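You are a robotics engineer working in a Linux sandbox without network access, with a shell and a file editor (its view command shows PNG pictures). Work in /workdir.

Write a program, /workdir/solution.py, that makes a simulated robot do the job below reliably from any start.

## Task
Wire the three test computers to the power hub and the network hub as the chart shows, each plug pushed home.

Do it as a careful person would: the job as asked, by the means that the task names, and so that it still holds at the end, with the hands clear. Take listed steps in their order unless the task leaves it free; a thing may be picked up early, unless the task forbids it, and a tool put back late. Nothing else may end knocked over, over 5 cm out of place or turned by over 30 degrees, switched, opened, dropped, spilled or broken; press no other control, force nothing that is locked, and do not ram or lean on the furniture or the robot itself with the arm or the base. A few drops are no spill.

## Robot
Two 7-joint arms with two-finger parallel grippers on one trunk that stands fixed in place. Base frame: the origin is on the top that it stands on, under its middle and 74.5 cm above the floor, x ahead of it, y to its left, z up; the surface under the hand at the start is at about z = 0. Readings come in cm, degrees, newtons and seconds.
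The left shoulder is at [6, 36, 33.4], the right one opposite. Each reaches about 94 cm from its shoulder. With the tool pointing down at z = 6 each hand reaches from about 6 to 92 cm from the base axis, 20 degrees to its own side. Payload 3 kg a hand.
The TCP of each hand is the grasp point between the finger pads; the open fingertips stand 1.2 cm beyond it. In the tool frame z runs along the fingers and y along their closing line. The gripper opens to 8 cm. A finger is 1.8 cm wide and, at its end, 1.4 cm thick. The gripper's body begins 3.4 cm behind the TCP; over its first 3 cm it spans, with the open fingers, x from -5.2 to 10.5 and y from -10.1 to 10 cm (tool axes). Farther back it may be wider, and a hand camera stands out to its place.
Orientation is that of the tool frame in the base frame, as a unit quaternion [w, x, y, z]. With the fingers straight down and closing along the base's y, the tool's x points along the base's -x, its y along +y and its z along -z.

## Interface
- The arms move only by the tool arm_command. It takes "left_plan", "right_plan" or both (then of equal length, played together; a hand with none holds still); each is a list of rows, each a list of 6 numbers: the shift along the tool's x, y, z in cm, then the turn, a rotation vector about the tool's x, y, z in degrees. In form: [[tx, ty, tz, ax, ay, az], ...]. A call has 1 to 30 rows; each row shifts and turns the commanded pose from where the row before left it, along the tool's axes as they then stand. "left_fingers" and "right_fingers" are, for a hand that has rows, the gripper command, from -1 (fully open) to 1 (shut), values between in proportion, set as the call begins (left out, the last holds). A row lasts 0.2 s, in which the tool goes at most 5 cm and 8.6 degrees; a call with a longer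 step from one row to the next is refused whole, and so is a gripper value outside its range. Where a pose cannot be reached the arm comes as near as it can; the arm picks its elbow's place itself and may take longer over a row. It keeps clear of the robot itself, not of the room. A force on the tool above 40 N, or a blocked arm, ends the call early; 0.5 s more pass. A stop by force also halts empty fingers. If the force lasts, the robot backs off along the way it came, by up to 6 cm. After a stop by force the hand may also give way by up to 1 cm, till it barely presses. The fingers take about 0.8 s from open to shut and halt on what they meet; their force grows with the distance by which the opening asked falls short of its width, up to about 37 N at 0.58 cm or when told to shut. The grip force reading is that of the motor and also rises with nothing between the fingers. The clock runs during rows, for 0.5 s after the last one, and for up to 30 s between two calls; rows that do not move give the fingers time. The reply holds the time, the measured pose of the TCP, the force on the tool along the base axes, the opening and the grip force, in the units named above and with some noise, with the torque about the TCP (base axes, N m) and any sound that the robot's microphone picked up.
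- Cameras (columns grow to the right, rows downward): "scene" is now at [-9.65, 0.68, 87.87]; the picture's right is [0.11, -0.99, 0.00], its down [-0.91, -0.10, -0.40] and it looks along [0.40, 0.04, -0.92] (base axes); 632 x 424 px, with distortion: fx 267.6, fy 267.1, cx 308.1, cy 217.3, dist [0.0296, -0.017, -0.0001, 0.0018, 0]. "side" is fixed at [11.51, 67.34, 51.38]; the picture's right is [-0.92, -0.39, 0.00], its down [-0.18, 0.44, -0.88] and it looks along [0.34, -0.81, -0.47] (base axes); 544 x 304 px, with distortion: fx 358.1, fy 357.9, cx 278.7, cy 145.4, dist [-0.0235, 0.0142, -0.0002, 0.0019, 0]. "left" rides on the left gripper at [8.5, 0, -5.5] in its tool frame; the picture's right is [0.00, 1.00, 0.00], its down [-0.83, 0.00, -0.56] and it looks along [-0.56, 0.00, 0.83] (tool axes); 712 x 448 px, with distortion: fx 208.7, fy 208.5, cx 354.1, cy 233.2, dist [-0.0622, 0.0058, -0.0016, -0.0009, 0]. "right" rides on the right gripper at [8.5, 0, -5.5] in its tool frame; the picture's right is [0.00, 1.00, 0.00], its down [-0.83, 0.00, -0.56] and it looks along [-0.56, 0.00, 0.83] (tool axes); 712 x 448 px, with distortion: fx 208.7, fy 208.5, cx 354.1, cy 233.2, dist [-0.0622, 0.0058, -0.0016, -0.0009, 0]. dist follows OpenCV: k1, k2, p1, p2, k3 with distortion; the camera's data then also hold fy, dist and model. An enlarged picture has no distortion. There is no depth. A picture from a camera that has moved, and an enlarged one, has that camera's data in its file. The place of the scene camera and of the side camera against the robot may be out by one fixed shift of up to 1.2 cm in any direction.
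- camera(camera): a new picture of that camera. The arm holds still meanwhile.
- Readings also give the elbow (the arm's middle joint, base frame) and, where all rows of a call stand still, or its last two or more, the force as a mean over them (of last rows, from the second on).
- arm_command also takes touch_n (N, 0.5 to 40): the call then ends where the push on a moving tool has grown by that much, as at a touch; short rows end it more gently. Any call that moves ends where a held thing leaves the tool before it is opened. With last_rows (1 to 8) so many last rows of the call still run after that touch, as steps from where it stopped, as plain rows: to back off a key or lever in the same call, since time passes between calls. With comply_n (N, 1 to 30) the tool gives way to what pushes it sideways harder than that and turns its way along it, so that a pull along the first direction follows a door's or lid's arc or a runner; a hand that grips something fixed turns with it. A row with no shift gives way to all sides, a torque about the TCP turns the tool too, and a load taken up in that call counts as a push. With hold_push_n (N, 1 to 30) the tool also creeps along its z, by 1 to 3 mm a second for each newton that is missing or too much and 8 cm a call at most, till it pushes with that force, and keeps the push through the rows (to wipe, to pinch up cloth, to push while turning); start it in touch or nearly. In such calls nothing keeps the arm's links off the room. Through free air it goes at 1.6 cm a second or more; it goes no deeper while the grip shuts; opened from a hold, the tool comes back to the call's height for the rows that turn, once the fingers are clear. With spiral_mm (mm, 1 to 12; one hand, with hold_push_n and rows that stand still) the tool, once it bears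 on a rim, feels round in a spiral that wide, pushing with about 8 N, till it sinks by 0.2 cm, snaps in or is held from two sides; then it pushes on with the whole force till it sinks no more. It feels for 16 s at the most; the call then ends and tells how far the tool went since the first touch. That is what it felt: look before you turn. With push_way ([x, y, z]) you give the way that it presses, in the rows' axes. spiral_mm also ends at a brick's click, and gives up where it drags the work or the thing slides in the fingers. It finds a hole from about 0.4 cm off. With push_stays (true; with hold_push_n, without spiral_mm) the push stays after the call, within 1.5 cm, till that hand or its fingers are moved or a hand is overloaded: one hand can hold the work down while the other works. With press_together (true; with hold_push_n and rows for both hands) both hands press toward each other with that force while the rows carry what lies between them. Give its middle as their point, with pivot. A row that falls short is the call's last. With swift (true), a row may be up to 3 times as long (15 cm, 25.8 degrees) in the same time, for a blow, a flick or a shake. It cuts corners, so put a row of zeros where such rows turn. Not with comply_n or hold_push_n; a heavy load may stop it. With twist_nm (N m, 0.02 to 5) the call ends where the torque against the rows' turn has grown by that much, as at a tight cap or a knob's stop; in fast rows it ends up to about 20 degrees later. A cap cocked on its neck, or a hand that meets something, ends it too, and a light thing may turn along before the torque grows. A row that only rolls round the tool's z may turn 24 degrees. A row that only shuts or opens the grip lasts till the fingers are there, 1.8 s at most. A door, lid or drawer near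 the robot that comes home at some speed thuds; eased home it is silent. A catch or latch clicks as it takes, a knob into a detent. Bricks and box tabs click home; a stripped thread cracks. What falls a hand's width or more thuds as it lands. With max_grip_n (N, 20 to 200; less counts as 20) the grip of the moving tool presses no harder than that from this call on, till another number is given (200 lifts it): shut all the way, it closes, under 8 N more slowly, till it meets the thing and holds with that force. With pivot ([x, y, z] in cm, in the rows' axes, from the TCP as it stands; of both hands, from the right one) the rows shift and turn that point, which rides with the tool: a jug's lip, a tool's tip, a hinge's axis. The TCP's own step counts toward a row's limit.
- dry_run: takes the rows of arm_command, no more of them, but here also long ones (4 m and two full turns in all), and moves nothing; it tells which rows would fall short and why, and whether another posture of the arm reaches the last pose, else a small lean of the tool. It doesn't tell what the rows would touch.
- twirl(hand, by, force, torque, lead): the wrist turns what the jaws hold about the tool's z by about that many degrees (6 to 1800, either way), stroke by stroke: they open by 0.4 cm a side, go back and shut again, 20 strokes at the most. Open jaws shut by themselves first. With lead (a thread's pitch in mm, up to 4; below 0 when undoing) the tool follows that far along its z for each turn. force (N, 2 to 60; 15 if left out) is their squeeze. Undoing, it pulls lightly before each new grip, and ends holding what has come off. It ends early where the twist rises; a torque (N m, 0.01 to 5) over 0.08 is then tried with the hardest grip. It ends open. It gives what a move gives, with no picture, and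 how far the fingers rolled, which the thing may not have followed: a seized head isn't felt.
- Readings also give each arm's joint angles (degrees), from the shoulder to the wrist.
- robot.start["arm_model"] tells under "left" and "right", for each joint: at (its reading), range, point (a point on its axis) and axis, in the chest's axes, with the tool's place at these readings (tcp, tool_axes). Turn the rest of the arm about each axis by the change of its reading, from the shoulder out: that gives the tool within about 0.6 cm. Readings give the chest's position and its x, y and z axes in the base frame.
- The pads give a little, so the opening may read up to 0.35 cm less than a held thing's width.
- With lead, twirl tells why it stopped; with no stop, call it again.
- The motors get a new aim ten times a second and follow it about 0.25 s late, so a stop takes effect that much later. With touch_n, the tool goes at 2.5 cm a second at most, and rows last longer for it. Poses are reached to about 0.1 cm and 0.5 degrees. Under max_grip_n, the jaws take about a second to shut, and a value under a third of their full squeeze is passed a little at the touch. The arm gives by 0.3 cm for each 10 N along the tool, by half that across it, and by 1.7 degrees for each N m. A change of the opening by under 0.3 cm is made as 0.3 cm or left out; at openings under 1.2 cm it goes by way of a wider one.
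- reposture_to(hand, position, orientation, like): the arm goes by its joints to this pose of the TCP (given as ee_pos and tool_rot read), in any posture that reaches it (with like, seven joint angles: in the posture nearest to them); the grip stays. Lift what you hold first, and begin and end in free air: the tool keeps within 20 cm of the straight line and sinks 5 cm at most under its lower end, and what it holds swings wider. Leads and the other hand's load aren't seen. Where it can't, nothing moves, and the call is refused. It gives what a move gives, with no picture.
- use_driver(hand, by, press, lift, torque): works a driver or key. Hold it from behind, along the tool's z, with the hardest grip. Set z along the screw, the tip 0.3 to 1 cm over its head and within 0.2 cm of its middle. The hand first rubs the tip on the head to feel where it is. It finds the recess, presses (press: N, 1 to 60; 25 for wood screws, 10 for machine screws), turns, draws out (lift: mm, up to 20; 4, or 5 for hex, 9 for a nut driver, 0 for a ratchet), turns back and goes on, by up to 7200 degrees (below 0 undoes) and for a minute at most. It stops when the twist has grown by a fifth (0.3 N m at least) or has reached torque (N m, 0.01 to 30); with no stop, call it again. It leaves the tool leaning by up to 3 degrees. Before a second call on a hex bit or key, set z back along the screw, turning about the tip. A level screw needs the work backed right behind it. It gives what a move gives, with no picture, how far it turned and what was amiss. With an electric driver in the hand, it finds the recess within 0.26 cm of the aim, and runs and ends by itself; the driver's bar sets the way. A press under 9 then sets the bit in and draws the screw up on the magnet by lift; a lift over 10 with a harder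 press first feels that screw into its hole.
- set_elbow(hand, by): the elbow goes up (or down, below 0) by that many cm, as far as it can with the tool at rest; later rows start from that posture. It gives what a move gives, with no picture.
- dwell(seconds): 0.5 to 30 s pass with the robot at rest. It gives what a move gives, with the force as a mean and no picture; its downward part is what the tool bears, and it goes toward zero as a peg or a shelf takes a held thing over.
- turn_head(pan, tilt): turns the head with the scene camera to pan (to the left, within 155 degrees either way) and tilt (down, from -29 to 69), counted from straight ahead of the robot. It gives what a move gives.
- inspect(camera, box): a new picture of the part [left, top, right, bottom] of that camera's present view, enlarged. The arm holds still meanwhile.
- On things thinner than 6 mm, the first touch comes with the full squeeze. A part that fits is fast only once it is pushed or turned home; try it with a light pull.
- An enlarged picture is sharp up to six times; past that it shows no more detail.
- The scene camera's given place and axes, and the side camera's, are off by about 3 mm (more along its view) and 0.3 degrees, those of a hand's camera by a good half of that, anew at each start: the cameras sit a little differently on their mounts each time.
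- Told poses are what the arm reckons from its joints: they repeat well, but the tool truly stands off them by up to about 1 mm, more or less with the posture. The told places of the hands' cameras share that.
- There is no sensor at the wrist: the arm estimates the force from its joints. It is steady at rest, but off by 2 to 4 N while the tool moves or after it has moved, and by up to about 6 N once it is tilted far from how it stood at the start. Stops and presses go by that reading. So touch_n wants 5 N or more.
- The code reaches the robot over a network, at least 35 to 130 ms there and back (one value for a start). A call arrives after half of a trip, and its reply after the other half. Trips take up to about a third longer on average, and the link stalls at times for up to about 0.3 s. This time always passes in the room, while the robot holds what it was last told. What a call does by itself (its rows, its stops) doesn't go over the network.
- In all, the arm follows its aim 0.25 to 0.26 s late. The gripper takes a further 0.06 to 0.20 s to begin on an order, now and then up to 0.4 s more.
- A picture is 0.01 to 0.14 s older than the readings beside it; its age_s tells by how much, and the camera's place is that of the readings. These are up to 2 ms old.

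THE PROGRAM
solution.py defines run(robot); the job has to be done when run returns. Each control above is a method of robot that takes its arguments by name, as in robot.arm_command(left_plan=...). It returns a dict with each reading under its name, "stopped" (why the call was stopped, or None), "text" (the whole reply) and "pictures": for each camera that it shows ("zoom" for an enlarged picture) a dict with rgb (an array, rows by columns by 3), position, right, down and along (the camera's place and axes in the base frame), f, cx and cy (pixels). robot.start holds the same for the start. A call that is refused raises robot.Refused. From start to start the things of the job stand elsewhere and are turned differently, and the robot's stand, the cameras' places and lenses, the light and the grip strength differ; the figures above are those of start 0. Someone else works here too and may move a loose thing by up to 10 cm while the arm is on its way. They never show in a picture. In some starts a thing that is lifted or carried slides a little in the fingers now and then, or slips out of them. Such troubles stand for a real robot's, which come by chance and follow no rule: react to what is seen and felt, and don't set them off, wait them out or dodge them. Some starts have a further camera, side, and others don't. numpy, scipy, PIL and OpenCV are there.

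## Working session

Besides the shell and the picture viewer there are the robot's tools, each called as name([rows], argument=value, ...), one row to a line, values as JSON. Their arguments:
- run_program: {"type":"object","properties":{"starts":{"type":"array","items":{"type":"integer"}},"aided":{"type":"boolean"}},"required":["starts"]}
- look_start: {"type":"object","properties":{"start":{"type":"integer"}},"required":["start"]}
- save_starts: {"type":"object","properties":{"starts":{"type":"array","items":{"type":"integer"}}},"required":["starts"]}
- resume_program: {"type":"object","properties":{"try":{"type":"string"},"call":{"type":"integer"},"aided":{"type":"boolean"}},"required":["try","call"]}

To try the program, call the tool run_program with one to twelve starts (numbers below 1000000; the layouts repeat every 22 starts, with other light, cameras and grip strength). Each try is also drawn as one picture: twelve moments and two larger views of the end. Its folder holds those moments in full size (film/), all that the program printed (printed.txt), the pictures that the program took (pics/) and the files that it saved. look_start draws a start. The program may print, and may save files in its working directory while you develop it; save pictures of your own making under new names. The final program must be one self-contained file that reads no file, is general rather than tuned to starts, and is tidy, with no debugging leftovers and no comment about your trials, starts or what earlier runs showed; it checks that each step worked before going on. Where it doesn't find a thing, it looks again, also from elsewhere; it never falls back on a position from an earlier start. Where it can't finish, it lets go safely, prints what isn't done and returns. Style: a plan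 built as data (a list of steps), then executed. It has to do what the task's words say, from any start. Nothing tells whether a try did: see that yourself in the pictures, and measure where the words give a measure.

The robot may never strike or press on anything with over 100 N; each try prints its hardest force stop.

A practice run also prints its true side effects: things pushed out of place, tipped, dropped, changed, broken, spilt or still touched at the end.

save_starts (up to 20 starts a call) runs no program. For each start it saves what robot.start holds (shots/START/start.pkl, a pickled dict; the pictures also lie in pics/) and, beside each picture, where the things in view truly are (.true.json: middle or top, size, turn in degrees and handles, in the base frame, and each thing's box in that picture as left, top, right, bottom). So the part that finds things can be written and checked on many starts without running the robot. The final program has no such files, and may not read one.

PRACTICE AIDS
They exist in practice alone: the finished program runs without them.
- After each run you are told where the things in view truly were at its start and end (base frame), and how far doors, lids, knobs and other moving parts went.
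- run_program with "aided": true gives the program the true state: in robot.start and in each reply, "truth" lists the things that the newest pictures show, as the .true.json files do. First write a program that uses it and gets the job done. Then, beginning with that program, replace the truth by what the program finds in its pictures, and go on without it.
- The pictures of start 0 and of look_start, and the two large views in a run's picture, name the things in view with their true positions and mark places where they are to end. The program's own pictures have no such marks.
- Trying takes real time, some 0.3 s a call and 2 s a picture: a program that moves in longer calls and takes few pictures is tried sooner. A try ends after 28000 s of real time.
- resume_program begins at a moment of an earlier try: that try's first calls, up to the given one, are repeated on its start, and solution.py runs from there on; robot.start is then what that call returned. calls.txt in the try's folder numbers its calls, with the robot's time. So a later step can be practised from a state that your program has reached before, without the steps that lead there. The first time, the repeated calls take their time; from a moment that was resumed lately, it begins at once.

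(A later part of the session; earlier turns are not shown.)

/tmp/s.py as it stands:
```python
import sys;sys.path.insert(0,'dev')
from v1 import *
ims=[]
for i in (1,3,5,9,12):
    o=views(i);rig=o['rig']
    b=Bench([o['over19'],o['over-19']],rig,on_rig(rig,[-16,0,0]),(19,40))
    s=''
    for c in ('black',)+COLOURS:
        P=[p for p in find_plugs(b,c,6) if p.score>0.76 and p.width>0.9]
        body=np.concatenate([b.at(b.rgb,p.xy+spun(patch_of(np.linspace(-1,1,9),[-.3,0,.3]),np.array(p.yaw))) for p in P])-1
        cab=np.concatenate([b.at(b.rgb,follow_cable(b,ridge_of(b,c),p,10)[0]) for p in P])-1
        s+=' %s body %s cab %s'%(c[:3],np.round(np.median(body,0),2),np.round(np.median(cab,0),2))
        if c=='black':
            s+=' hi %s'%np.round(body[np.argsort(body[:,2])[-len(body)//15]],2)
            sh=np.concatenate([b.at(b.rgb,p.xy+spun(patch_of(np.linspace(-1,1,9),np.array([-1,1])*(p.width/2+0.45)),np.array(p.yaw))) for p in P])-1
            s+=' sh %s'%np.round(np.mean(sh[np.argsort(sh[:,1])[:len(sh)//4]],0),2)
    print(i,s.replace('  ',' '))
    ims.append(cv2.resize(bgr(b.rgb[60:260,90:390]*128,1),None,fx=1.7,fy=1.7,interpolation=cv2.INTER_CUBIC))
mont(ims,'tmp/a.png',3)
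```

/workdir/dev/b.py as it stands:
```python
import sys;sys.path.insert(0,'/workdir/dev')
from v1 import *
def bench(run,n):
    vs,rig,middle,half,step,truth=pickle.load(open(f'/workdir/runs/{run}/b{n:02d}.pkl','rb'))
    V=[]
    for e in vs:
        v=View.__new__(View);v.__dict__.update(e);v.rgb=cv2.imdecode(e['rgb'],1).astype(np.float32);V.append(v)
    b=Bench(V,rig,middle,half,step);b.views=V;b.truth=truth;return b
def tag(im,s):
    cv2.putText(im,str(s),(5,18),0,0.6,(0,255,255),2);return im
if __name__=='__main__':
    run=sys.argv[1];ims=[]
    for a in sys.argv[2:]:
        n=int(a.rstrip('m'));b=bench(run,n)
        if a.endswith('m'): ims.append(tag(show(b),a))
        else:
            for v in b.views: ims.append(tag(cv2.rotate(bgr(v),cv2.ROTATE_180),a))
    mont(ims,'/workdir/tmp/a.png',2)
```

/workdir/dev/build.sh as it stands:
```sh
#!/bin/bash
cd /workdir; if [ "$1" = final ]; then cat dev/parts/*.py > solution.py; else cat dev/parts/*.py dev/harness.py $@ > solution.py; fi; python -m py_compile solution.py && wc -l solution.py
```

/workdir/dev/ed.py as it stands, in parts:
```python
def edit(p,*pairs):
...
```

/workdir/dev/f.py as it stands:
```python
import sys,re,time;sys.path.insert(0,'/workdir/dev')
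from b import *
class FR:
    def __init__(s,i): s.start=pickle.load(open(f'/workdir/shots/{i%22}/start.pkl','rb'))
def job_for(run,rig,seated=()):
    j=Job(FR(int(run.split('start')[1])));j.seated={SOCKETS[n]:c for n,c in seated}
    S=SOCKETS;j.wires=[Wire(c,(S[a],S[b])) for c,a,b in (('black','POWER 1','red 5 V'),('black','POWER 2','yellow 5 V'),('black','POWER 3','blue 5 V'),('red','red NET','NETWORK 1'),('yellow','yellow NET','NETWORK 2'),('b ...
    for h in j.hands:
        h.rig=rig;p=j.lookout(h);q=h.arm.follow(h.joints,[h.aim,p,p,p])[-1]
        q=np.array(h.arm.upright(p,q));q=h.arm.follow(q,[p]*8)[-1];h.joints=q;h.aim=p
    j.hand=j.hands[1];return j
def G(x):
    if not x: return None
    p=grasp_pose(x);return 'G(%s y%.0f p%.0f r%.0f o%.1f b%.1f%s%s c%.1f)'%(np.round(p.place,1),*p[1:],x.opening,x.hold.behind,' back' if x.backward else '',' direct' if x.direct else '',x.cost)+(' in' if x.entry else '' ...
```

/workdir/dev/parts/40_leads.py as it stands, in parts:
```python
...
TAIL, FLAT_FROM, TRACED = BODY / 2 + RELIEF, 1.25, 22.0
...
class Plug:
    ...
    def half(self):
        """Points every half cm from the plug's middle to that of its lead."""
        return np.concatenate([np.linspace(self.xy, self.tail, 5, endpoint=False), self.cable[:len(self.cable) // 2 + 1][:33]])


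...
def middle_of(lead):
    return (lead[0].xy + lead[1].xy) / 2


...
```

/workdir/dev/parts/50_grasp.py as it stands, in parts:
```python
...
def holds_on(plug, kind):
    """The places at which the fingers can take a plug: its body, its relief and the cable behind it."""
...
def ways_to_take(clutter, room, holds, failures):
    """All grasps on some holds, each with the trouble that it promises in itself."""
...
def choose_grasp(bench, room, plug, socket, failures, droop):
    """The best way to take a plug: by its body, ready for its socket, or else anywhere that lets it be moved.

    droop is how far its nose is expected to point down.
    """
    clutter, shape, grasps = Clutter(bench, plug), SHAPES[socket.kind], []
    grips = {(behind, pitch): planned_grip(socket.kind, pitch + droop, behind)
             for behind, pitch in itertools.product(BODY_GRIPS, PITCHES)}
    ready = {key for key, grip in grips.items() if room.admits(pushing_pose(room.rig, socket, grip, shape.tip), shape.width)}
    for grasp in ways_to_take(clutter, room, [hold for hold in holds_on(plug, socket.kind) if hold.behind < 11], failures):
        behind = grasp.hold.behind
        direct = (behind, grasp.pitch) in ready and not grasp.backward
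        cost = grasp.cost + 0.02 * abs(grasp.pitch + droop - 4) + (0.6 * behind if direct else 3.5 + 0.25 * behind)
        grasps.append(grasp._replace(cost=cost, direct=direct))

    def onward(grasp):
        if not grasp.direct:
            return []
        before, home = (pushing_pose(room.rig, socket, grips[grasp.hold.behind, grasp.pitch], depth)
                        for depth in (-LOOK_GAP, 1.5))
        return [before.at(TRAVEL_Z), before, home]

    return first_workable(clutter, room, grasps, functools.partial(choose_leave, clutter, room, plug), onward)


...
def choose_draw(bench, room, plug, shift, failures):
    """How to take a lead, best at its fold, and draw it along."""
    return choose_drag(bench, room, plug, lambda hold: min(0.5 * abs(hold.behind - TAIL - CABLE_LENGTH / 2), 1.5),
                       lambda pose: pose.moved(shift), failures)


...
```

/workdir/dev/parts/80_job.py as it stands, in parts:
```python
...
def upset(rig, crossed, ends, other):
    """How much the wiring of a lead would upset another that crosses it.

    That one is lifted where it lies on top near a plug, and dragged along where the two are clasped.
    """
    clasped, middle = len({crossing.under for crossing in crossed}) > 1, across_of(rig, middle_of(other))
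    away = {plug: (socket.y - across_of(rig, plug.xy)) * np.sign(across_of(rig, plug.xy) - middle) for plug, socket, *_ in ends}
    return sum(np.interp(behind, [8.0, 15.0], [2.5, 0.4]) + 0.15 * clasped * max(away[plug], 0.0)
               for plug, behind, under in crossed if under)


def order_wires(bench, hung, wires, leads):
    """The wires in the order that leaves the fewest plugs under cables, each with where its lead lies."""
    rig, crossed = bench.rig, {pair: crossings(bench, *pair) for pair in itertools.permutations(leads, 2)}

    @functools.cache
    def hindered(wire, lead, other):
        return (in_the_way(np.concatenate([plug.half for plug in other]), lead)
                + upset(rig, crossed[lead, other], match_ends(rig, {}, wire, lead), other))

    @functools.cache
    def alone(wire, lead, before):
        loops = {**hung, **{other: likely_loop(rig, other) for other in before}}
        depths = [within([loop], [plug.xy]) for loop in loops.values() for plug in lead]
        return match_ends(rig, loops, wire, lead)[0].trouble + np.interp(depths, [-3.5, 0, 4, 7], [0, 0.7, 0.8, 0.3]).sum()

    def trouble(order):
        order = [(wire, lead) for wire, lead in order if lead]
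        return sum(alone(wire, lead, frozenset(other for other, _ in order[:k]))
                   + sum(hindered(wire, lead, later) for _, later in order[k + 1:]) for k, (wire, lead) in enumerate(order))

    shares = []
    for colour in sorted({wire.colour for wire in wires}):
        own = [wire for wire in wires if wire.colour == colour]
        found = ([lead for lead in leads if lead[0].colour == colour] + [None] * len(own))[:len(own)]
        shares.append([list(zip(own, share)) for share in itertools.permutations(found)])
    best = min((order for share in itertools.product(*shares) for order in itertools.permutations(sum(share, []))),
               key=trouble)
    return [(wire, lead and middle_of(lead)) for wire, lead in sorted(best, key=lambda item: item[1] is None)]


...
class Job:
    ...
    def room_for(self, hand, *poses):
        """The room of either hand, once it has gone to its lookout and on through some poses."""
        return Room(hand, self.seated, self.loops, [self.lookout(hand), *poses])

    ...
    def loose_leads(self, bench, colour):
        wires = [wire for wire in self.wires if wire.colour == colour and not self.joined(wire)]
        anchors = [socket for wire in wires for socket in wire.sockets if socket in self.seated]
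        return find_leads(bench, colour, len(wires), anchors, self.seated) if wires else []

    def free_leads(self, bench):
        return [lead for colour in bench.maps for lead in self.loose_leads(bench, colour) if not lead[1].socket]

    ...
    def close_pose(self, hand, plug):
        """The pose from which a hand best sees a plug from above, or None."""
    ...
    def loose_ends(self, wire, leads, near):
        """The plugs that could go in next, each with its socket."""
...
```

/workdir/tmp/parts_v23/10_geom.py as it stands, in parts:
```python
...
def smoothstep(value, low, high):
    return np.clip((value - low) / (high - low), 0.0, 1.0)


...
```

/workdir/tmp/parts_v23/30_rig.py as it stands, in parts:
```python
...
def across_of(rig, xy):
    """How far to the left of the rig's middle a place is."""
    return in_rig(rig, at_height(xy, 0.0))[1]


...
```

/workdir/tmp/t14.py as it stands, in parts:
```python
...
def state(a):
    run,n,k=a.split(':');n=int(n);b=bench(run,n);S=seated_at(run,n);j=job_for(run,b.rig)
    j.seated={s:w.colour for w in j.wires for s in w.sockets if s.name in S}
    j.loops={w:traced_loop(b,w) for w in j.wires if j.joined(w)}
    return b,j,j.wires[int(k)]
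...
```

```bash
cd /workdir; python dev/s.py 040 | cut -c1-230; python dev/q.py 040_start172 3 24
```

```text
== 040_start172 aborted
  #137 put_down P([28.1 -12.8 1.5] y20 p-10 r0) 7.40 -> | <black flat [29.8 -9.3] y53 s0.94 w1.64> G([28.3 -11.2 1.5] y53 p-10 r0 o2.3 b2.5 c4.4) POWER 3 left
  regrip 24 [0.22 -1. 4.] [0. -0.19 -2.71]
  regrip 28 [0.22 -0.87 4.] [-0.37 0.05 0.56]
  #253 spirals 1 | <black flat [32.7 7.6] y46 s0.95 w1.60> G([32.4 7.5 1.7] y38 p12 r-5 o2.7 b0.0 direct c0.8) POWER 1 right
  #292 put_down P([26. -17. 1.4] y-0 p4 r0) 4.00 -> | <red patch [27. -24.1] y-27 s0.95 w1.45> G([23. -22. 1.4] y-11 p4 r-0 o2.4 b4.3 c6.1) in[0.5 -1.9] red NET left
  #313 put_down P([27. -2.9 1.4] y40 p4 r0) 4.00 -> | <red patch [29.9 -18.6] y-21 s0.72 w0.65> G([25.7 -17.1 1.4] y-12 p4 r-0 o2.0 b4.3 c5.3) in[0.6 -1.4] red NET left
  #355 spirals 1 | <red patch [29.2 0.7] y55 s0.79 w0.55> G([29.1 0.7 1.6] y55 p-4 r-5 o2.2 b0.0 direct c1.3) in[-0.7 0.5] NETWORK 1 left
  regrip 58 [0.08 -0.77 -4.] [0.28 -0.02 4.25]
  regrip 60 [0.37 -0.79 0.25] None
  regrip 61 [0.37 -0.79 0.25] [-0.03 -0.15 5.9]
  #418 push_in red NET -> False 5.06 | <red patch [27.4 -9.6] y67 s1.00 w1.65> G([27.4 -9.7 1.4] y77 p-4 r0 o2.8 b0.0 direct c0.8) in[-0.6 0.1] leave red NET right
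  #425 put_down P([32.2 -8. 1.4] y-1 p9 r0) 7.40 -> 2.6 | <red patch [27.4 -9.6] y67 s1.00 w1.65> G([27.4 -9.7 1.4] y77 p-4 r0 o2.8 b0.0 direct c0.8) in[-0.6 0.1] leave red NET right
  stop#426 the held thing left the tool; the commanded pose is now the [31.92 -17.46 35.42]
  heard#426 pop [31.92 -17.46 35.42]
  seat 64 POWER 1 False
  seat 65 red 5 V False
  seat 70 NETWORK 1 False
  #441 press_home NETWORK 1 -> None
  #447 press_home red 5 V -> None
  #453 press_home POWER 1 -> None
  #453 connect red NET-NETWORK 1 -> False t=802 cpu=63
  seat 73 POWER 1 False
  seat 78 NETWORK 1 False
  #468 press_home NETWORK 1 -> None
  #476 press_home POWER 1 -> None
  #481 choose_end -> None
  #503 put_down P([28.9 -6.1 1.6] y160 p-22 r0) 7.40 -> | <black flat [36.5 -5.7] y20 s0.74 w1.30> G([33.9 -6.5 1.8] y190 p-22 r5 o1.9 b2.5 back c16.3) in[-2.8 -1.4] leave red 5 V right
  #507 choose_end -> None
  elbow (3.09 -45.72 64.41)
  #511 choose_end -> None
  #514 choose_end -> None
  #517 choose_end -> None
  #517 connect POWER 1-red 5 V -> False t=907 cpu=80
  #534 pick_up -> False () 6.59 | <red patch [33.1 -6.5] y72 s0.66 w1.67> G([32.9 -6.6 1.8] y72 p4 r-10 o2.5 b0.0 direct c3.0) in[3.1 -1.] leave red NET right
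  #548 pick_up -> False () 18.14 3.14 | <red patch [33.1 -6.5] y71 s0.60 w1.72> G([32.9 -6.6 1.8] y71 p4 r-10 o2.6 b0.0 direct c2.9) in[3.2 0.2] leave red NET right
  #557 pick_up -> False () 6.88 | <red patch [30.3 -6.1] y163 s0.92 w1.38> G([32.7 -10.6 1.6] y-151 p-22 r-0 o3.4 b6.8 back c11.0) in[0. -0.7] red NET left
  #577 put_down P([28.1 -16.5 1.6] y-140 p-22 r0) 4.00 -> 3.89 | <red patch [30.3 -6.1] y163 s0.95 w1.44> G([32.7 -10.7 1.6] y-150 p-22 r-0 o2.7 b6.8 back c11.0) in[0. -0.7] red NET left
  heard#593 pop [29.87 -14.4 2.15]
  #598 put_down P([28.5 -16.2 1.6] y-133 p-30 r0) 4.00 -> 2.08 | <red patch [30.8 -6.4] y147 s0.89 w1.34> G([31.9 -11.7 1.6] y-133 p-30 r-0 o2.0 b6.8 back c10.8) in[-0.7 1.] red NET left
  seat 110 POWER 3 False
  seat 112 POWER 1 False
  #615 press_home POWER 3 -> None
  #622 press_home POWER 1 -> None
  #622 connect red NET-NETWORK 1 -> False t=1109 cpu=102
  #658 pick_up -> False (1.55 0.07 0.07) 18.30 | <red patch [30. -8.5] y133 s0.78 w1.24> G([31.5 -10.3 1.7] y-237 p-16 r-5 o1.9 b2.5 c12.2) in[2. 0.2] red NET left
  #681 put_down P([28.9 -14.4 1.5] y40 p-10 r0) 7.40 -> 2.01 | <red patch [29.2 -11.8] y67 s0.60 w0.55> G([29. -12.3 1.5] y77 p-16 r0 o2.6 b0.7 direct c2.8) in[0.4 -2.3] red NET right
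  #703 put_down P([22.6 -14.9 1.5] y61 p-16 r0) 4.00 -> | <red patch [29.9 -8.1] y105 s0.71 w0.90> G([25.9 -16.2 1.5] y61 p-16 r0 o2.4 b10.3 c7.7) in[-0.1 -0.3] leave red NET right
  ABORT
   {'in': 9, 'sweep': 14, 'roll': 9, 'spiral': 6} False t=1109 cpu=102
37
```

View /workdir/tmp/a.png

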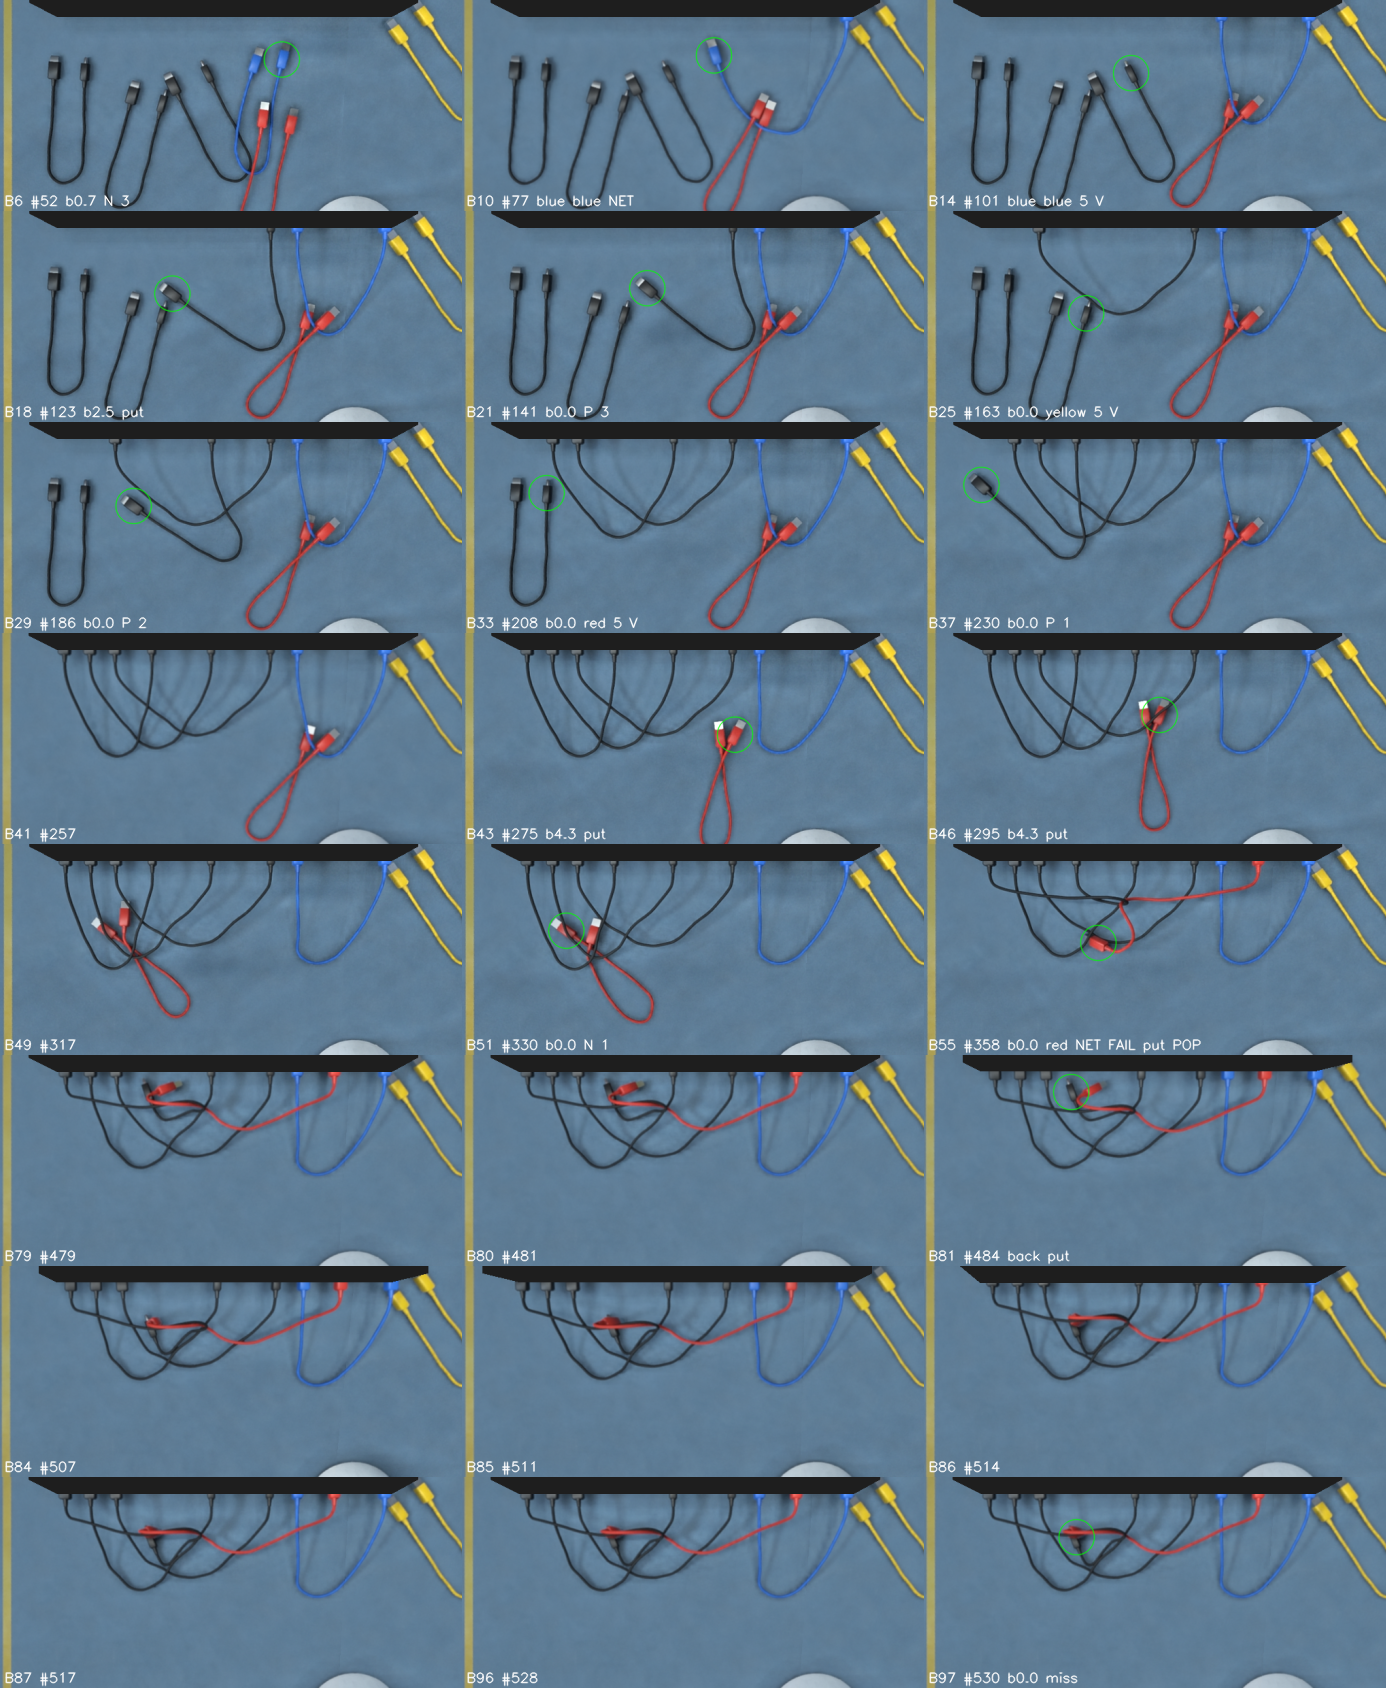

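```bash
cd /workdir; cat > tmp/t15.py <<'E'
import sys;sys.path.insert(0,'/workdir/dev')
from f import *
import glob,f as F
G_=order_wires.__globals__
def mk(base):
    def upset(rig, crossed, ends, other):
        clasped, middle = len({crossing.under for crossing in crossed}) > 1, across_of(rig, middle_of(other))
        away = {plug: (socket.y - across_of(rig, plug.xy)) * np.sign(across_of(rig, plug.xy) - middle) for plug, socket, *_ in ends}
        return sum(np.interp(behind, [8.0, 15.0], [2.5, 0.4]) + 0.15 * max(away[plug], 0.0) if clasped else base for plug, behind, under in crossed if under)
    return upset
def rn(l): return glob.glob(f'/workdir/runs/02[23]_start{66+l}')[0].split('/')[-1]
for run,n in [('036_start128',6),('036_start106',6),('040_start172',6)]+[(rn(l),1) for l in (12,15,18)]:
    b=bench(run,n);j=job_for(run,b.rig);L=j.free_leads(b)
    Y=lambda l:across_of(b.rig,middle_of(l))
    L.sort(key=lambda x:-Y(x));nm={x:(x[0].colour[:3] if x[0].colour!='black' else 'K%d'%(i+1)) for i,x in enumerate(L)}
    for base in (3,4,6,9):
        G_['upset']=mk(base)
        o=order_wires(b,{},j.wires,L)
        print(int(run.split('start')[1])%22,base,' '.join(nm[min(L,key=lambda x:np.linalg.norm(middle_of(x)-n))]+('>'+w.sockets[0].name[-1] if w.colour=='black' else '') for w,n in o),flush=True)
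E
time python tmp/t15.py
```

```text
18 3 blu K3>3 K2>2 K1>1 red yel
18 4 blu K3>3 K2>2 K1>1 red yel
18 6 red blu K3>3 K2>2 K1>1 yel
18 9 red blu K3>3 K2>2 K1>1 yel
18 3 blu K3>3 K2>2 K1>1 red yel
18 4 blu K3>3 K2>2 K1>1 red yel
18 6 red blu K3>3 K2>2 K1>1 yel
18 9 red blu K3>3 K2>2 K1>1 yel
18 3 blu K3>3 K2>2 K1>1 red yel
18 4 blu K3>3 K2>2 K1>1 red yel
18 6 red blu K3>3 yel K2>2 K1>1
18 9 red blu K3>3 yel K2>2 K1>1
12 3 blu K3>3 K2>2 K1>1 red yel
12 4 blu K3>3 K2>2 K1>1 yel red
12 6 blu K3>3 K2>2 K1>1 yel red
12 9 blu K3>3 K2>2 K1>1 yel red
15 3 blu K3>3 K2>2 K1>1 red yel
15 4 K2>1 blu K3>3 K1>2 red yel
15 6 K2>1 blu K3>3 K1>2 red yel
15 9 K2>1 blu K3>3 K1>2 red yel
18 3 blu K3>3 K2>2 K1>1 red yel
18 4 blu K3>3 K2>2 K1>1 red yel
18 6 red blu K3>3 K2>2 K1>1 yel
18 9 red blu K3>3 K2>2 K1>1 yel
real	0m22.498s
user	0m25.845s
sys	0m0.407s
```

```bash
cd /workdir; cat > tmp/e.py <<'E'
from ed import edit
edit('parts/80_job.py',
(('''    """How much the wiring of a lead would upset another that crosses it.''','''def order_wires'''),'''    """How much the wiring of a lead would upset another that crosses it.

    One that lies wholly on top is thrown into disorder. Where the two are clasped, one has to go first: the other
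    is lifted where it lies on top near a plug, and dragged along.
    """
    if len({crossing.under for crossing in crossed}) < 2:
        return 7.0 * any(crossing.under for crossing in crossed)
    middle = across_of(rig, middle_of(other))
    away = {plug: (socket.y - across_of(rig, plug.xy)) * np.sign(across_of(rig, plug.xy) - middle) for plug, socket, *_ in ends}
    return sum(np.interp(behind, [8.0, 15.0], [2.5, 0.4]) + 0.15 * max(away[plug], 0.0)
               for plug, behind, under in crossed if under)


'''))
edit('parts/50_grasp.py',
('''        cost = grasp.cost + 0.02 * abs(grasp.pitch + droop - 4) + (0.6 * behind if direct else 3.5 + 0.25 * behind)
''','''        cost = grasp.cost + 0.02 * abs(grasp.pitch + droop - 4) + (0.6 * behind if direct else 3.5 + 0.25 * behind)
        cost += doubled[behind]
'''),
('''    for grasp in ways_to_take(clutter, room, [hold for hold in holds_on(plug, socket.kind) if hold.behind < 11], failures):
''','''    holds = [hold for hold in holds_on(plug, socket.kind) if hold.behind < 11]
    other_leg = plug.partner.half[:25]
    doubled = {hold.behind: 5 * (hold.behind > TAIL) * smoothstep(np.linalg.norm(other_leg - hold.xy, axis=1).min(), 1.4, 0.8)
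               for hold in holds}
    for grasp in ways_to_take(clutter, room, holds, failures):
'''))
E
cd dev; PYTHONPATH=. python ../tmp/e.py; cd ..; grep -h "choose_draw" runs/040_start172/log.txt runs/036_start128/log.txt | cut -c1-220
```

```text
  #24 choose_draw B01 L <yellow patch [ 39.6 -46.5] y29 s0.71 w1.52> [-8.15  2.19 -0.  ] -> None
  #24 choose_draw B01 L <yellow patch [ 36.7 -42.5] y38 s0.87 w1.54> [-8.15  2.19 -0.  ] -> None
  #24 choose_draw B01 R <yellow patch [ 39.6 -46.5] y29 s0.71 w1.52> [-8.15  2.19 -0.  ] -> None
  #24 choose_draw B01 R <yellow patch [ 36.7 -42.5] y38 s0.87 w1.54> [-8.15  2.19 -0.  ] -> None
  #24 choose_draw B01 L <blue patch [ 35.4 -21.7] y-15 s1.00 w1.53> [-3.89  0.51 -0.  ] -> G([ 31.1 -20.5   1.4] y-16 p4 r-0 o2.0 b4.3 c1.5) leave
  #24 choose_draw B01 L <blue patch [ 34.2 -26.1] y-16 s1.00 w1.48> [-3.89  0.51 -0.  ] -> G([ 19.1 -18.4   1.5] y-98 p20 r-0 o2.8 b18.3 c1.3) in[-0.  0.] leave
  #24 choose_draw B01 R <blue patch [ 35.4 -21.7] y-15 s1.00 w1.53> [-3.89  0.51 -0.  ] -> G([ 31.5 -20.7   1.6] y-16 p-22 r-0 o2.0 b4.3 c2.0) leave
  #37 choose_draw B03 L <yellow patch [ 39.6 -46.6] y28 s0.72 w1.46> [-8.1   2.17 -0.  ] -> None
  #37 choose_draw B03 L <yellow patch [ 36.7 -42.6] y37 s0.87 w1.53> [-8.1   2.17 -0.  ] -> None
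  #37 choose_draw B03 R <yellow patch [ 39.6 -46.6] y28 s0.72 w1.46> [-8.1   2.17 -0.  ] -> None
  #37 choose_draw B03 R <yellow patch [ 36.7 -42.6] y37 s0.87 w1.53> [-8.1   2.17 -0.  ] -> None
  #37 choose_draw B03 L <black round [ 35.9 -12.1] y30 s0.94 w1.10> [-4.48 -2.58 -0.  ] -> G([ 20.1 -15.1   1.4] y-105 p4 r-0 o2.0 b19.3 c0.5) leave
  #50 choose_draw B05 L <yellow patch [ 39.6 -46.6] y29 s0.72 w1.52> [-8.09  2.17 -0.  ] -> None
  #50 choose_draw B05 L <yellow patch [ 36.7 -42.6] y37 s0.87 w1.54> [-8.09  2.17 -0.  ] -> None
  #50 choose_draw B05 R <yellow patch [ 39.6 -46.6] y29 s0.72 w1.52> [-8.09  2.17 -0.  ] -> None
  #50 choose_draw B05 R <yellow patch [ 36.7 -42.6] y37 s0.87 w1.54> [-8.09  2.17 -0.  ] -> None
  #479 choose_draw B79 R <yellow patch [ 39.6 -46.6] y29 s0.72 w1.42> [-8.1  -2.17 -0.  ] -> None
  #479 choose_draw B79 R <yellow patch [ 36.8 -42.7] y37 s0.89 w1.48> [-8.1  -2.17 -0.  ] -> None
  #479 choose_draw B79 L <yellow patch [ 39.6 -46.6] y29 s0.72 w1.42> [-8.1  -2.17 -0.  ] -> None
  #479 choose_draw B79 L <yellow patch [ 36.8 -42.7] y37 s0.89 w1.48> [-8.1  -2.17 -0.  ] -> None
  #528 choose_draw B96 R <yellow patch [ 39.6 -46.6] y29 s0.72 w1.47> [-8.07 -2.17 -0.  ] -> None
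  #528 choose_draw B96 R <yellow patch [ 36.8 -42.6] y37 s0.89 w1.48> [-8.07 -2.17 -0.  ] -> None
  #528 choose_draw B96 L <yellow patch [ 39.6 -46.6] y29 s0.72 w1.47> [-8.07 -2.17 -0.  ] -> None
  #528 choose_draw B96 L <yellow patch [ 36.8 -42.6] y37 s0.89 w1.48> [-8.07 -2.17 -0.  ] -> None
  #635 choose_draw B125 L <yellow patch [ 39.6 -46.6] y29 s0.72 w1.52> [-8.09 -2.17 -0.  ] -> None
  #635 choose_draw B125 L <yellow patch [ 36.7 -42.6] y37 s0.89 w1.48> [-8.09 -2.17 -0.  ] -> None
  #635 choose_draw B125 R <yellow patch [ 39.6 -46.6] y29 s0.72 w1.52> [-8.09 -2.17 -0.  ] -> None
  #635 choose_draw B125 R <yellow patch [ 36.7 -42.6] y37 s0.89 w1.48> [-8.09 -2.17 -0.  ] -> None
  #639 choose_draw B126 L <yellow patch [ 39.4 -46.5] y-119 s0.67 w1.59 pinned> [-7.9   1.04 -0.  ] -> None
  #639 choose_draw B126 L <yellow patch [ 36.7 -42.8] y33 s0.89 w1.46 pinned> [-7.9   1.04 -0.  ] -> None
  #639 choose_draw B126 R <yellow patch [ 39.4 -46.5] y-119 s0.67 w1.59 pinned> [-7.9   1.04 -0.  ] -> None
  #639 choose_draw B126 R <yellow patch [ 36.7 -42.8] y33 s0.89 w1.46 pinned> [-7.9   1.04 -0.  ] -> None
  #639 choose_draw B126 L <black flat [ 48.7 -27.6] y-17 s0.00 w1.25> [-17.19   9.93  -0.  ] -> None
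  #639 choose_draw B126 R <black flat [ 48.7 -27.6] y-17 s0.00 w1.25> [-17.19   9.93  -0.  ] -> None
  #24 choose_draw B01 L <yellow patch [ 39.4 -46.2] y34 s0.67 w1.58> [-8.03  2.15 -0.  ] -> None
  #24 choose_draw B01 L <yellow patch [ 36.6 -42.4] y38 s0.87 w1.54> [-8.03  2.15 -0.  ] -> None
  #24 choose_draw B01 R <yellow patch [ 39.4 -46.2] y34 s0.67 w1.58> [-8.03  2.15 -0.  ] -> None
  #24 choose_draw B01 R <yellow patch [ 36.6 -42.4] y38 s0.87 w1.54> [-8.03  2.15 -0.  ] -> None
  #24 choose_draw B01 L <blue patch [ 35.4 -21.7] y-15 s1.00 w1.54> [-3.95  0.52 -0.  ] -> G([ 31.2 -20.6   1.4] y-16 p4 r-0 o2.0 b4.3 c1.5) leave
  #24 choose_draw B01 L <blue patch [ 34.1 -26. ] y-16 s1.00 w1.48> [-3.95  0.52 -0.  ] -> G([ 18.9 -18.7   1.4] y-108 p4 r-0 o2.4 b18.3 c0.3) in[0. 0.] leave
  #40 choose_draw B03 L <yellow patch [ 39.5 -46.2] y33 s0.68 w1.58> [-8.05  2.15 -0.  ] -> None
  #40 choose_draw B03 L <yellow patch [ 36.6 -42.4] y38 s0.88 w1.54> [-8.05  2.15 -0.  ] -> None
  #40 choose_draw B03 R <yellow patch [ 39.5 -46.2] y33 s0.68 w1.58> [-8.05  2.15 -0.  ] -> None
  #40 choose_draw B03 R <yellow patch [ 36.6 -42.4] y38 s0.88 w1.54> [-8.05  2.15 -0.  ] -> None
  #40 choose_draw B03 L <black round [ 36. -12.] y30 s0.95 w1.19> [-4.57 -2.64 -0.  ] -> G([ 32.3 -14.1   1.4] y31 p4 r0 o2.0 b4.3 c1.5) leave
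  #40 choose_draw B03 L <black flat [34.6 -7.5] y28 s0.91 w1.63> [-4.57 -2.64 -0.  ] -> G([ 26.1 -11.7   1.4] y19 p4 r0 o2.0 b9.3 c1.5) leave
  #40 choose_draw B03 R <black round [ 36. -12.] y30 s0.95 w1.19> [-4.57 -2.64 -0.  ] -> G([ 32.5 -13.9   1.5] y31 p-10 r0 o2.0 b4.3 c1.8) leave
  #53 choose_draw B05 L <yellow patch [ 39.4 -46.2] y34 s0.67 w1.58> [-7.99  2.14 -0.  ] -> None
  #53 choose_draw B05 L <yellow patch [ 36.6 -42.4] y38 s0.88 w1.54> [-7.99  2.14 -0.  ] -> None
  #53 choose_draw B05 R <yellow patch [ 39.4 -46.2] y34 s0.67 w1.58> [-7.99  2.14 -0.  ] -> None
  #53 choose_draw B05 R <yellow patch [ 36.6 -42.4] y38 s0.88 w1.54> [-7.99  2.14 -0.  ] -> None
  #398 choose_draw B71 R <yellow patch [ 39.4 -46.1] y33 s0.67 w1.53> [-7.9  -2.13 -0.  ] -> None
  #398 choose_draw B71 R <yellow patch [ 36.6 -42.4] y36 s0.90 w1.59> [-7.9  -2.13 -0.  ] -> None
  #398 choose_draw B71 L <yellow patch [ 39.4 -46.1] y33 s0.67 w1.53> [-7.9  -2.13 -0.  ] -> None
  #398 choose_draw B71 L <yellow patch [ 36.6 -42.4] y36 s0.90 w1.59> [-7.9  -2.13 -0.  ] -> None
```

```bash
cd /workdir; dev/build.sh; cat > tmp/t15.py <<'E'
import sys;sys.path.insert(0,'/workdir/tmp')
from t14 import *
for a in ('036_start128:6:4','036_start128:38:4','040_start172:41:4'):
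    b,j,w=state(a);ends=j.loose_ends(w,j.loose_leads(b,w.colour),None)
    for e in ends:
        for h in j.hands:
            p=j.close_pose(h,e.plug);g=p and choose_grasp(b,j.room_for(h,p),e.plug,e.socket,[],0)
            print(a,e.socket.name,round(e.trouble,1),h.name,p is not None,G(g))
    lead=[e.plug for e in ends]
    for sh in ([-4,0,0],[-4,2,0],[-3,3,0],[-6,0,0],[-5,-2,0],[-2,5,0]):
        print('   ',sh,[G(choose_draw(b,j.room_for(h),p,np.array(sh,float),[])) for h in j.hands for p in lead[:1]])
E
python tmp/t15.py
```

```text
2167 solution.py
036_start128:6:4 yellow NET 0.3 right True G([ 34.  -44.3   1.5] y32 p-10 r0 o2.0 b3.3 c4.6)
036_start128:6:4 yellow NET 0.3 left True None
036_start128:6:4 NETWORK 2 9.2 right True G([ 38.9 -46.6   1.5] y25 p-10 r0 o2.8 b0.7 direct c0.9)
036_start128:6:4 NETWORK 2 9.2 left False None
    [-4, 0, 0] ['G([ 33.4 -44.8   1.6] y8 p-22 r0 o2.8 b4.3 c3.0) leave', None]
    [-4, 2, 0] [None, None]
    [-3, 3, 0] ['G([ 33.4 -44.8   1.6] y8 p-22 r0 o2.8 b4.3 c3.0) leave', None]
    [-6, 0, 0] [None, None]
    [-5, -2, 0] ['G([ 33.4 -44.9   1.6] y-4 p-22 r-0 o3.4 b4.3 c4.3) leave', None]
    [-2, 5, 0] ['G([ 33.3 -44.7   1.6] y32 p-22 r0 o2.0 b4.3 c2.0) leave', None]
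036_start128:38:4 yellow NET 0.3 right True G([ 32.4 -45.2   1.6] y31 p-22 r0 o2.0 b5.3 c5.3) leave
036_start128:38:4 yellow NET 0.3 left True None
036_start128:38:4 NETWORK 2 9.2 right True G([ 39.2 -46.4   1.5] y53 p12 r0 o3.2 b0.0 c4.4)
036_start128:38:4 NETWORK 2 9.2 left False None
    [-4, 0, 0] [None, None]
    [-4, 2, 0] [None, None]
    [-3, 3, 0] [None, None]
    [-6, 0, 0] [None, None]
    [-5, -2, 0] [None, None]
    [-2, 5, 0] [None, None]
040_start172:41:4 yellow NET 0.3 right True G([ 36.1 -43.    1.7] y67 p-10 r-5 o3.6 b0.7 direct c3.0)
040_start172:41:4 yellow NET 0.3 left True None
040_start172:41:4 NETWORK 2 9.4 right True G([ 37.4 -47.9   1.4] y39 p-4 r0 o2.6 b2.5 c4.5) leave
040_start172:41:4 NETWORK 2 9.4 left False None
    [-4, 0, 0] [None, None]
    [-4, 2, 0] [None, None]
    [-3, 3, 0] [None, None]
    [-6, 0, 0] [None, None]
    [-5, -2, 0] [None, None]
    [-2, 5, 0] [None, None]
```

run_program(starts=[194])

```text
start 194: the program ran to its end; ended at 1160 s after 622 calls; force stops 0; side effects: none; picture: runs/041_start194/film.png
truly, at the start (base frame, cm): power lead middle [21.7, 6.6, 0.3]; flat power plug middle [31.7, 8.3, 0.5], turned -93.0 degrees; round power plug middle [31.4, 3.7, 0.6], turned -93.0 degrees; power lead middle [17.9, -2.8, 0.3]; flat power plug middle [28.0, -3.2, 0.5], turned -106.0 degrees; round power plug middle [26.8, -7.7, 0.6], turned -106.0 degrees; power lead middle [26.4, -14.1, 0.3]; flat power plug middle [34.5, -7.5, 0.5], turned -61.0 degrees; round power plug middle [35.9, -12.0, 0.6], turned -60.0 degrees; red patch lead middle [14.6, -21.8, 0.4]; red patch plug middle [24.9, -21.9, 0.7], turned -104.0 degrees; red patch plug middle [23.9, -26.5, 0.6], turned -103.0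 degrees; yellow patch lead middle [30.3, -50.0, 0.3]; yellow patch plug middle [37.0, -42.3, 0.6], turned -54.0 degrees; yellow patch plug middle [39.8, -46.0, 0.6], turned -54.0 degrees; blue patch lead middle [25.3, -21.2, 0.4]
truly, at the end (base frame, cm): power lead middle [29.7, -0.8, 3.1]; flat power plug middle [39.1, 4.7, 4.3], turned -92.0 degrees; round power plug middle [39.1, -7.1, 4.3], turned -92.0 degrees; power lead middle [34.9, -8.5, 2.5]; flat power plug middle [39.2, 1.2, 4.2], turned -90.0 degrees; round power plug middle [39.3, -15.2, 1.0], turned 27.0 degrees; power lead middle [27.2, -11.8, 1.2]; flat power plug middle [31.1, -3.6, 0.5], turned -59.0 degrees; round power plug middle [39.2, -15.2, 4.2], turned -91.0 degrees; red patch lead middle [31.0, -21.3, 2.9]; red patch plug middle [39.4, -10.8, 4.2], turned -90.0 degrees; red patch plug middle [39.4, -31.8, 4.2], turned -90.0 degrees; yellow patch lead middle [29.3, -50.9, 0.3]; yellow patch plug middle [34.6, -43.7, 0.6], turned -61.0 degrees; yellow patch plug middle [39.7, -46.0, 0.6], turned -55.0 degrees; blue patch lead middle [29.9, -32.6, 2.2]
aborted
```

```bash
cd /workdir; python dev/s.py 041 | cut -c1-230; python dev/q.py 041_start194 3 27
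```

```text
== 041_start194 aborted
  regrip 9 [0.22 -1.11 4.] [-0.3 0.03 10.49]
  #110 push_in yellow 5 V -> False 5.34 | <black round [26.7 -7.7] y161 s0.60 w1.05> G([26.9 -7.7 1.4] y-199 p4 r0 o1.9 b0.0 direct c0.1) leave yellow 5 V left
  #116 put_down P([30.1 -28.6 1.6] y-40 p21 r0) 7.40 -> 6.04 | <black round [26.7 -7.7] y161 s0.60 w1.05> G([26.9 -7.7 1.4] y-199 p4 r0 o1.9 b0.0 direct c0.1) leave yellow 5 V left
  regrip 16 [0.08 -0.97 -4.] [-0.42 0.22 3.08]
  #141 spirals 1 | <black round [31.3 -14.2] y27 s0.99 w1.10> G([31.2 -14.2 1.4] y27 p-4 r0 o1.9 b0.0 direct c0.0) yellow 5 V left
  regrip 20 [0.35 -0.98 12.] [-0.04 -0.18 -0.76]
  #214 spirals 1 | <black flat [32.7 7.6] y47 s0.95 w1.65> G([32.4 7.5 1.7] y39 p12 r-5 o2.8 b0.0 direct c0.8) POWER 1 right
  jump#290 True 4.41 [75. 31. -2. 94. 10. 62. 45.] [57. 32. 20. 94. -3. 62. 53.] P([22.8 -27.9 20.] y-23 p-10 r0)
  jump#325 True 3.35 [87. 65. -20. 70. -5. 43. 82.] [77. 63. -7. 69. -22. 44. 89.] P([32.9 -36. 2.2] y0 p22 r0)
  #330 put_down P([32.9 -36. 1.6] y0 p22 r0) 7.40 -> | <blue patch [28.5 -32.9] y-55 s1.00 w1.55> G([28.2 -32.6 1.5] y-45 p12 r-0 o2.7 b0.0 c3.8) NETWORK 3 left
  #348 put_down P([31.4 -38.4 1.6] y-26 p22 r0) 7.40 -> 1.74 | <blue patch [34.1 -36.] y-26 s1.00 w1.54> G([33.1 -35.7 1.7] y-26 p12 r5 o2.4 b0.7 c4.3) NETWORK 3 left
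  #388 pick_up -> False (0.07) 18.54 | <black flat [36.4 5.4] y70 s0.38 w1.65> G([30.4 -1.2 1.5] y15 p12 r0 o2.4 b9.3 c12.2) leave POWER 3 right
  elbow (2.00 -44.82 64.60)
  #394 look_closely -> (B59 None)
  #399 look_closely -> (B60 None)
  #400 choose_end -> None
  heard#413 pop [28.28 -3.5 2.11]
  #418 put_down P([23.7 -7.2 1.5] y24 p12 r0) 4.00 -> 2.11 | <black flat [36.3 4.7] y68 s0.91 w1.75> G([29. -2.1 1.5] y24 p12 r0 o2.4 b10.3 c12.5) leave POWER 3 left
  seat 64 POWER 2 False
  #436 press_home POWER 2 -> None
  #436 connect POWER 3-blue 5 V -> False t=812 cpu=78
  #478 pick_up -> False (0.07 0.07) 18.72 | <black flat [36.2 2.] y62 s0.50 w1.95> G([30.1 -3.4 1.4] y8 p4 r0 o2.4 b8.3 c6.7) POWER 2 left
  snag#495 5
  #500 put_down P([24.7 -1.4 1.5] y20 p12 r0) 4.00 -> 8.53 | <black flat [36.2 1.9] y62 s0.54 w1.95> G([31.4 -3. 1.5] y12 p12 r0 o1.7 b6.8 c7.8) in[-0.4 0.5] POWER 2 left
  #519 put_down P([22.3 -9. 1.5] y0 p-16 r0) 4.00 -> | <black flat [32.2 -0.5] y32 s0.69 w1.70> G([24.7 -5.8 1.5] y51 p-16 r0 o2.0 b9.3 c6.2) leave POWER 2 left
  regrip 95 [0.35 -1.07 12.] [0.1 -0.01 2.96]
  #564 put_down P([32.7 -45.4 1.5] y35 p-16 r0) 4.00 -> | <yellow patch [36.9 -42.3] y38 s0.97 w1.45> G([32.7 -45.4 1.5] y35 p-16 r0 o2.0 b5.3 c5.2) yellow NET right
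  #582 put_down P([33.5 -44.9 1.5] y35 p-10 r0) 4.00 -> | <yellow patch [36.9 -42.3] y38 s0.96 w1.45> G([33.5 -44.9 1.5] y35 p-10 r0 o2.0 b4.3 c4.9) yellow NET right
  #599 put_down P([33.4 -44.9 1.5] y23 p-10 r0) 4.00 -> | <yellow patch [36.9 -42.3] y38 s0.97 w1.45> G([33.4 -44.9 1.5] y23 p-10 r0 o2.4 b4.3 c5.1) yellow NET right
  #617 put_down P([29.9 -46.3 1.6] y29 p-22 r0) 4.00 -> | <yellow patch [37.4 -43.2] y21 s0.93 w1.45> G([32.8 -45.2 1.6] y29 p-22 r0 o2.0 b5.3 c5.3) leave yellow NET right
  ABORT
   {'in': 9, 'sweep': 4, 'roll': 5, 'spiral': 6} True t=1007 cpu=110
32
```

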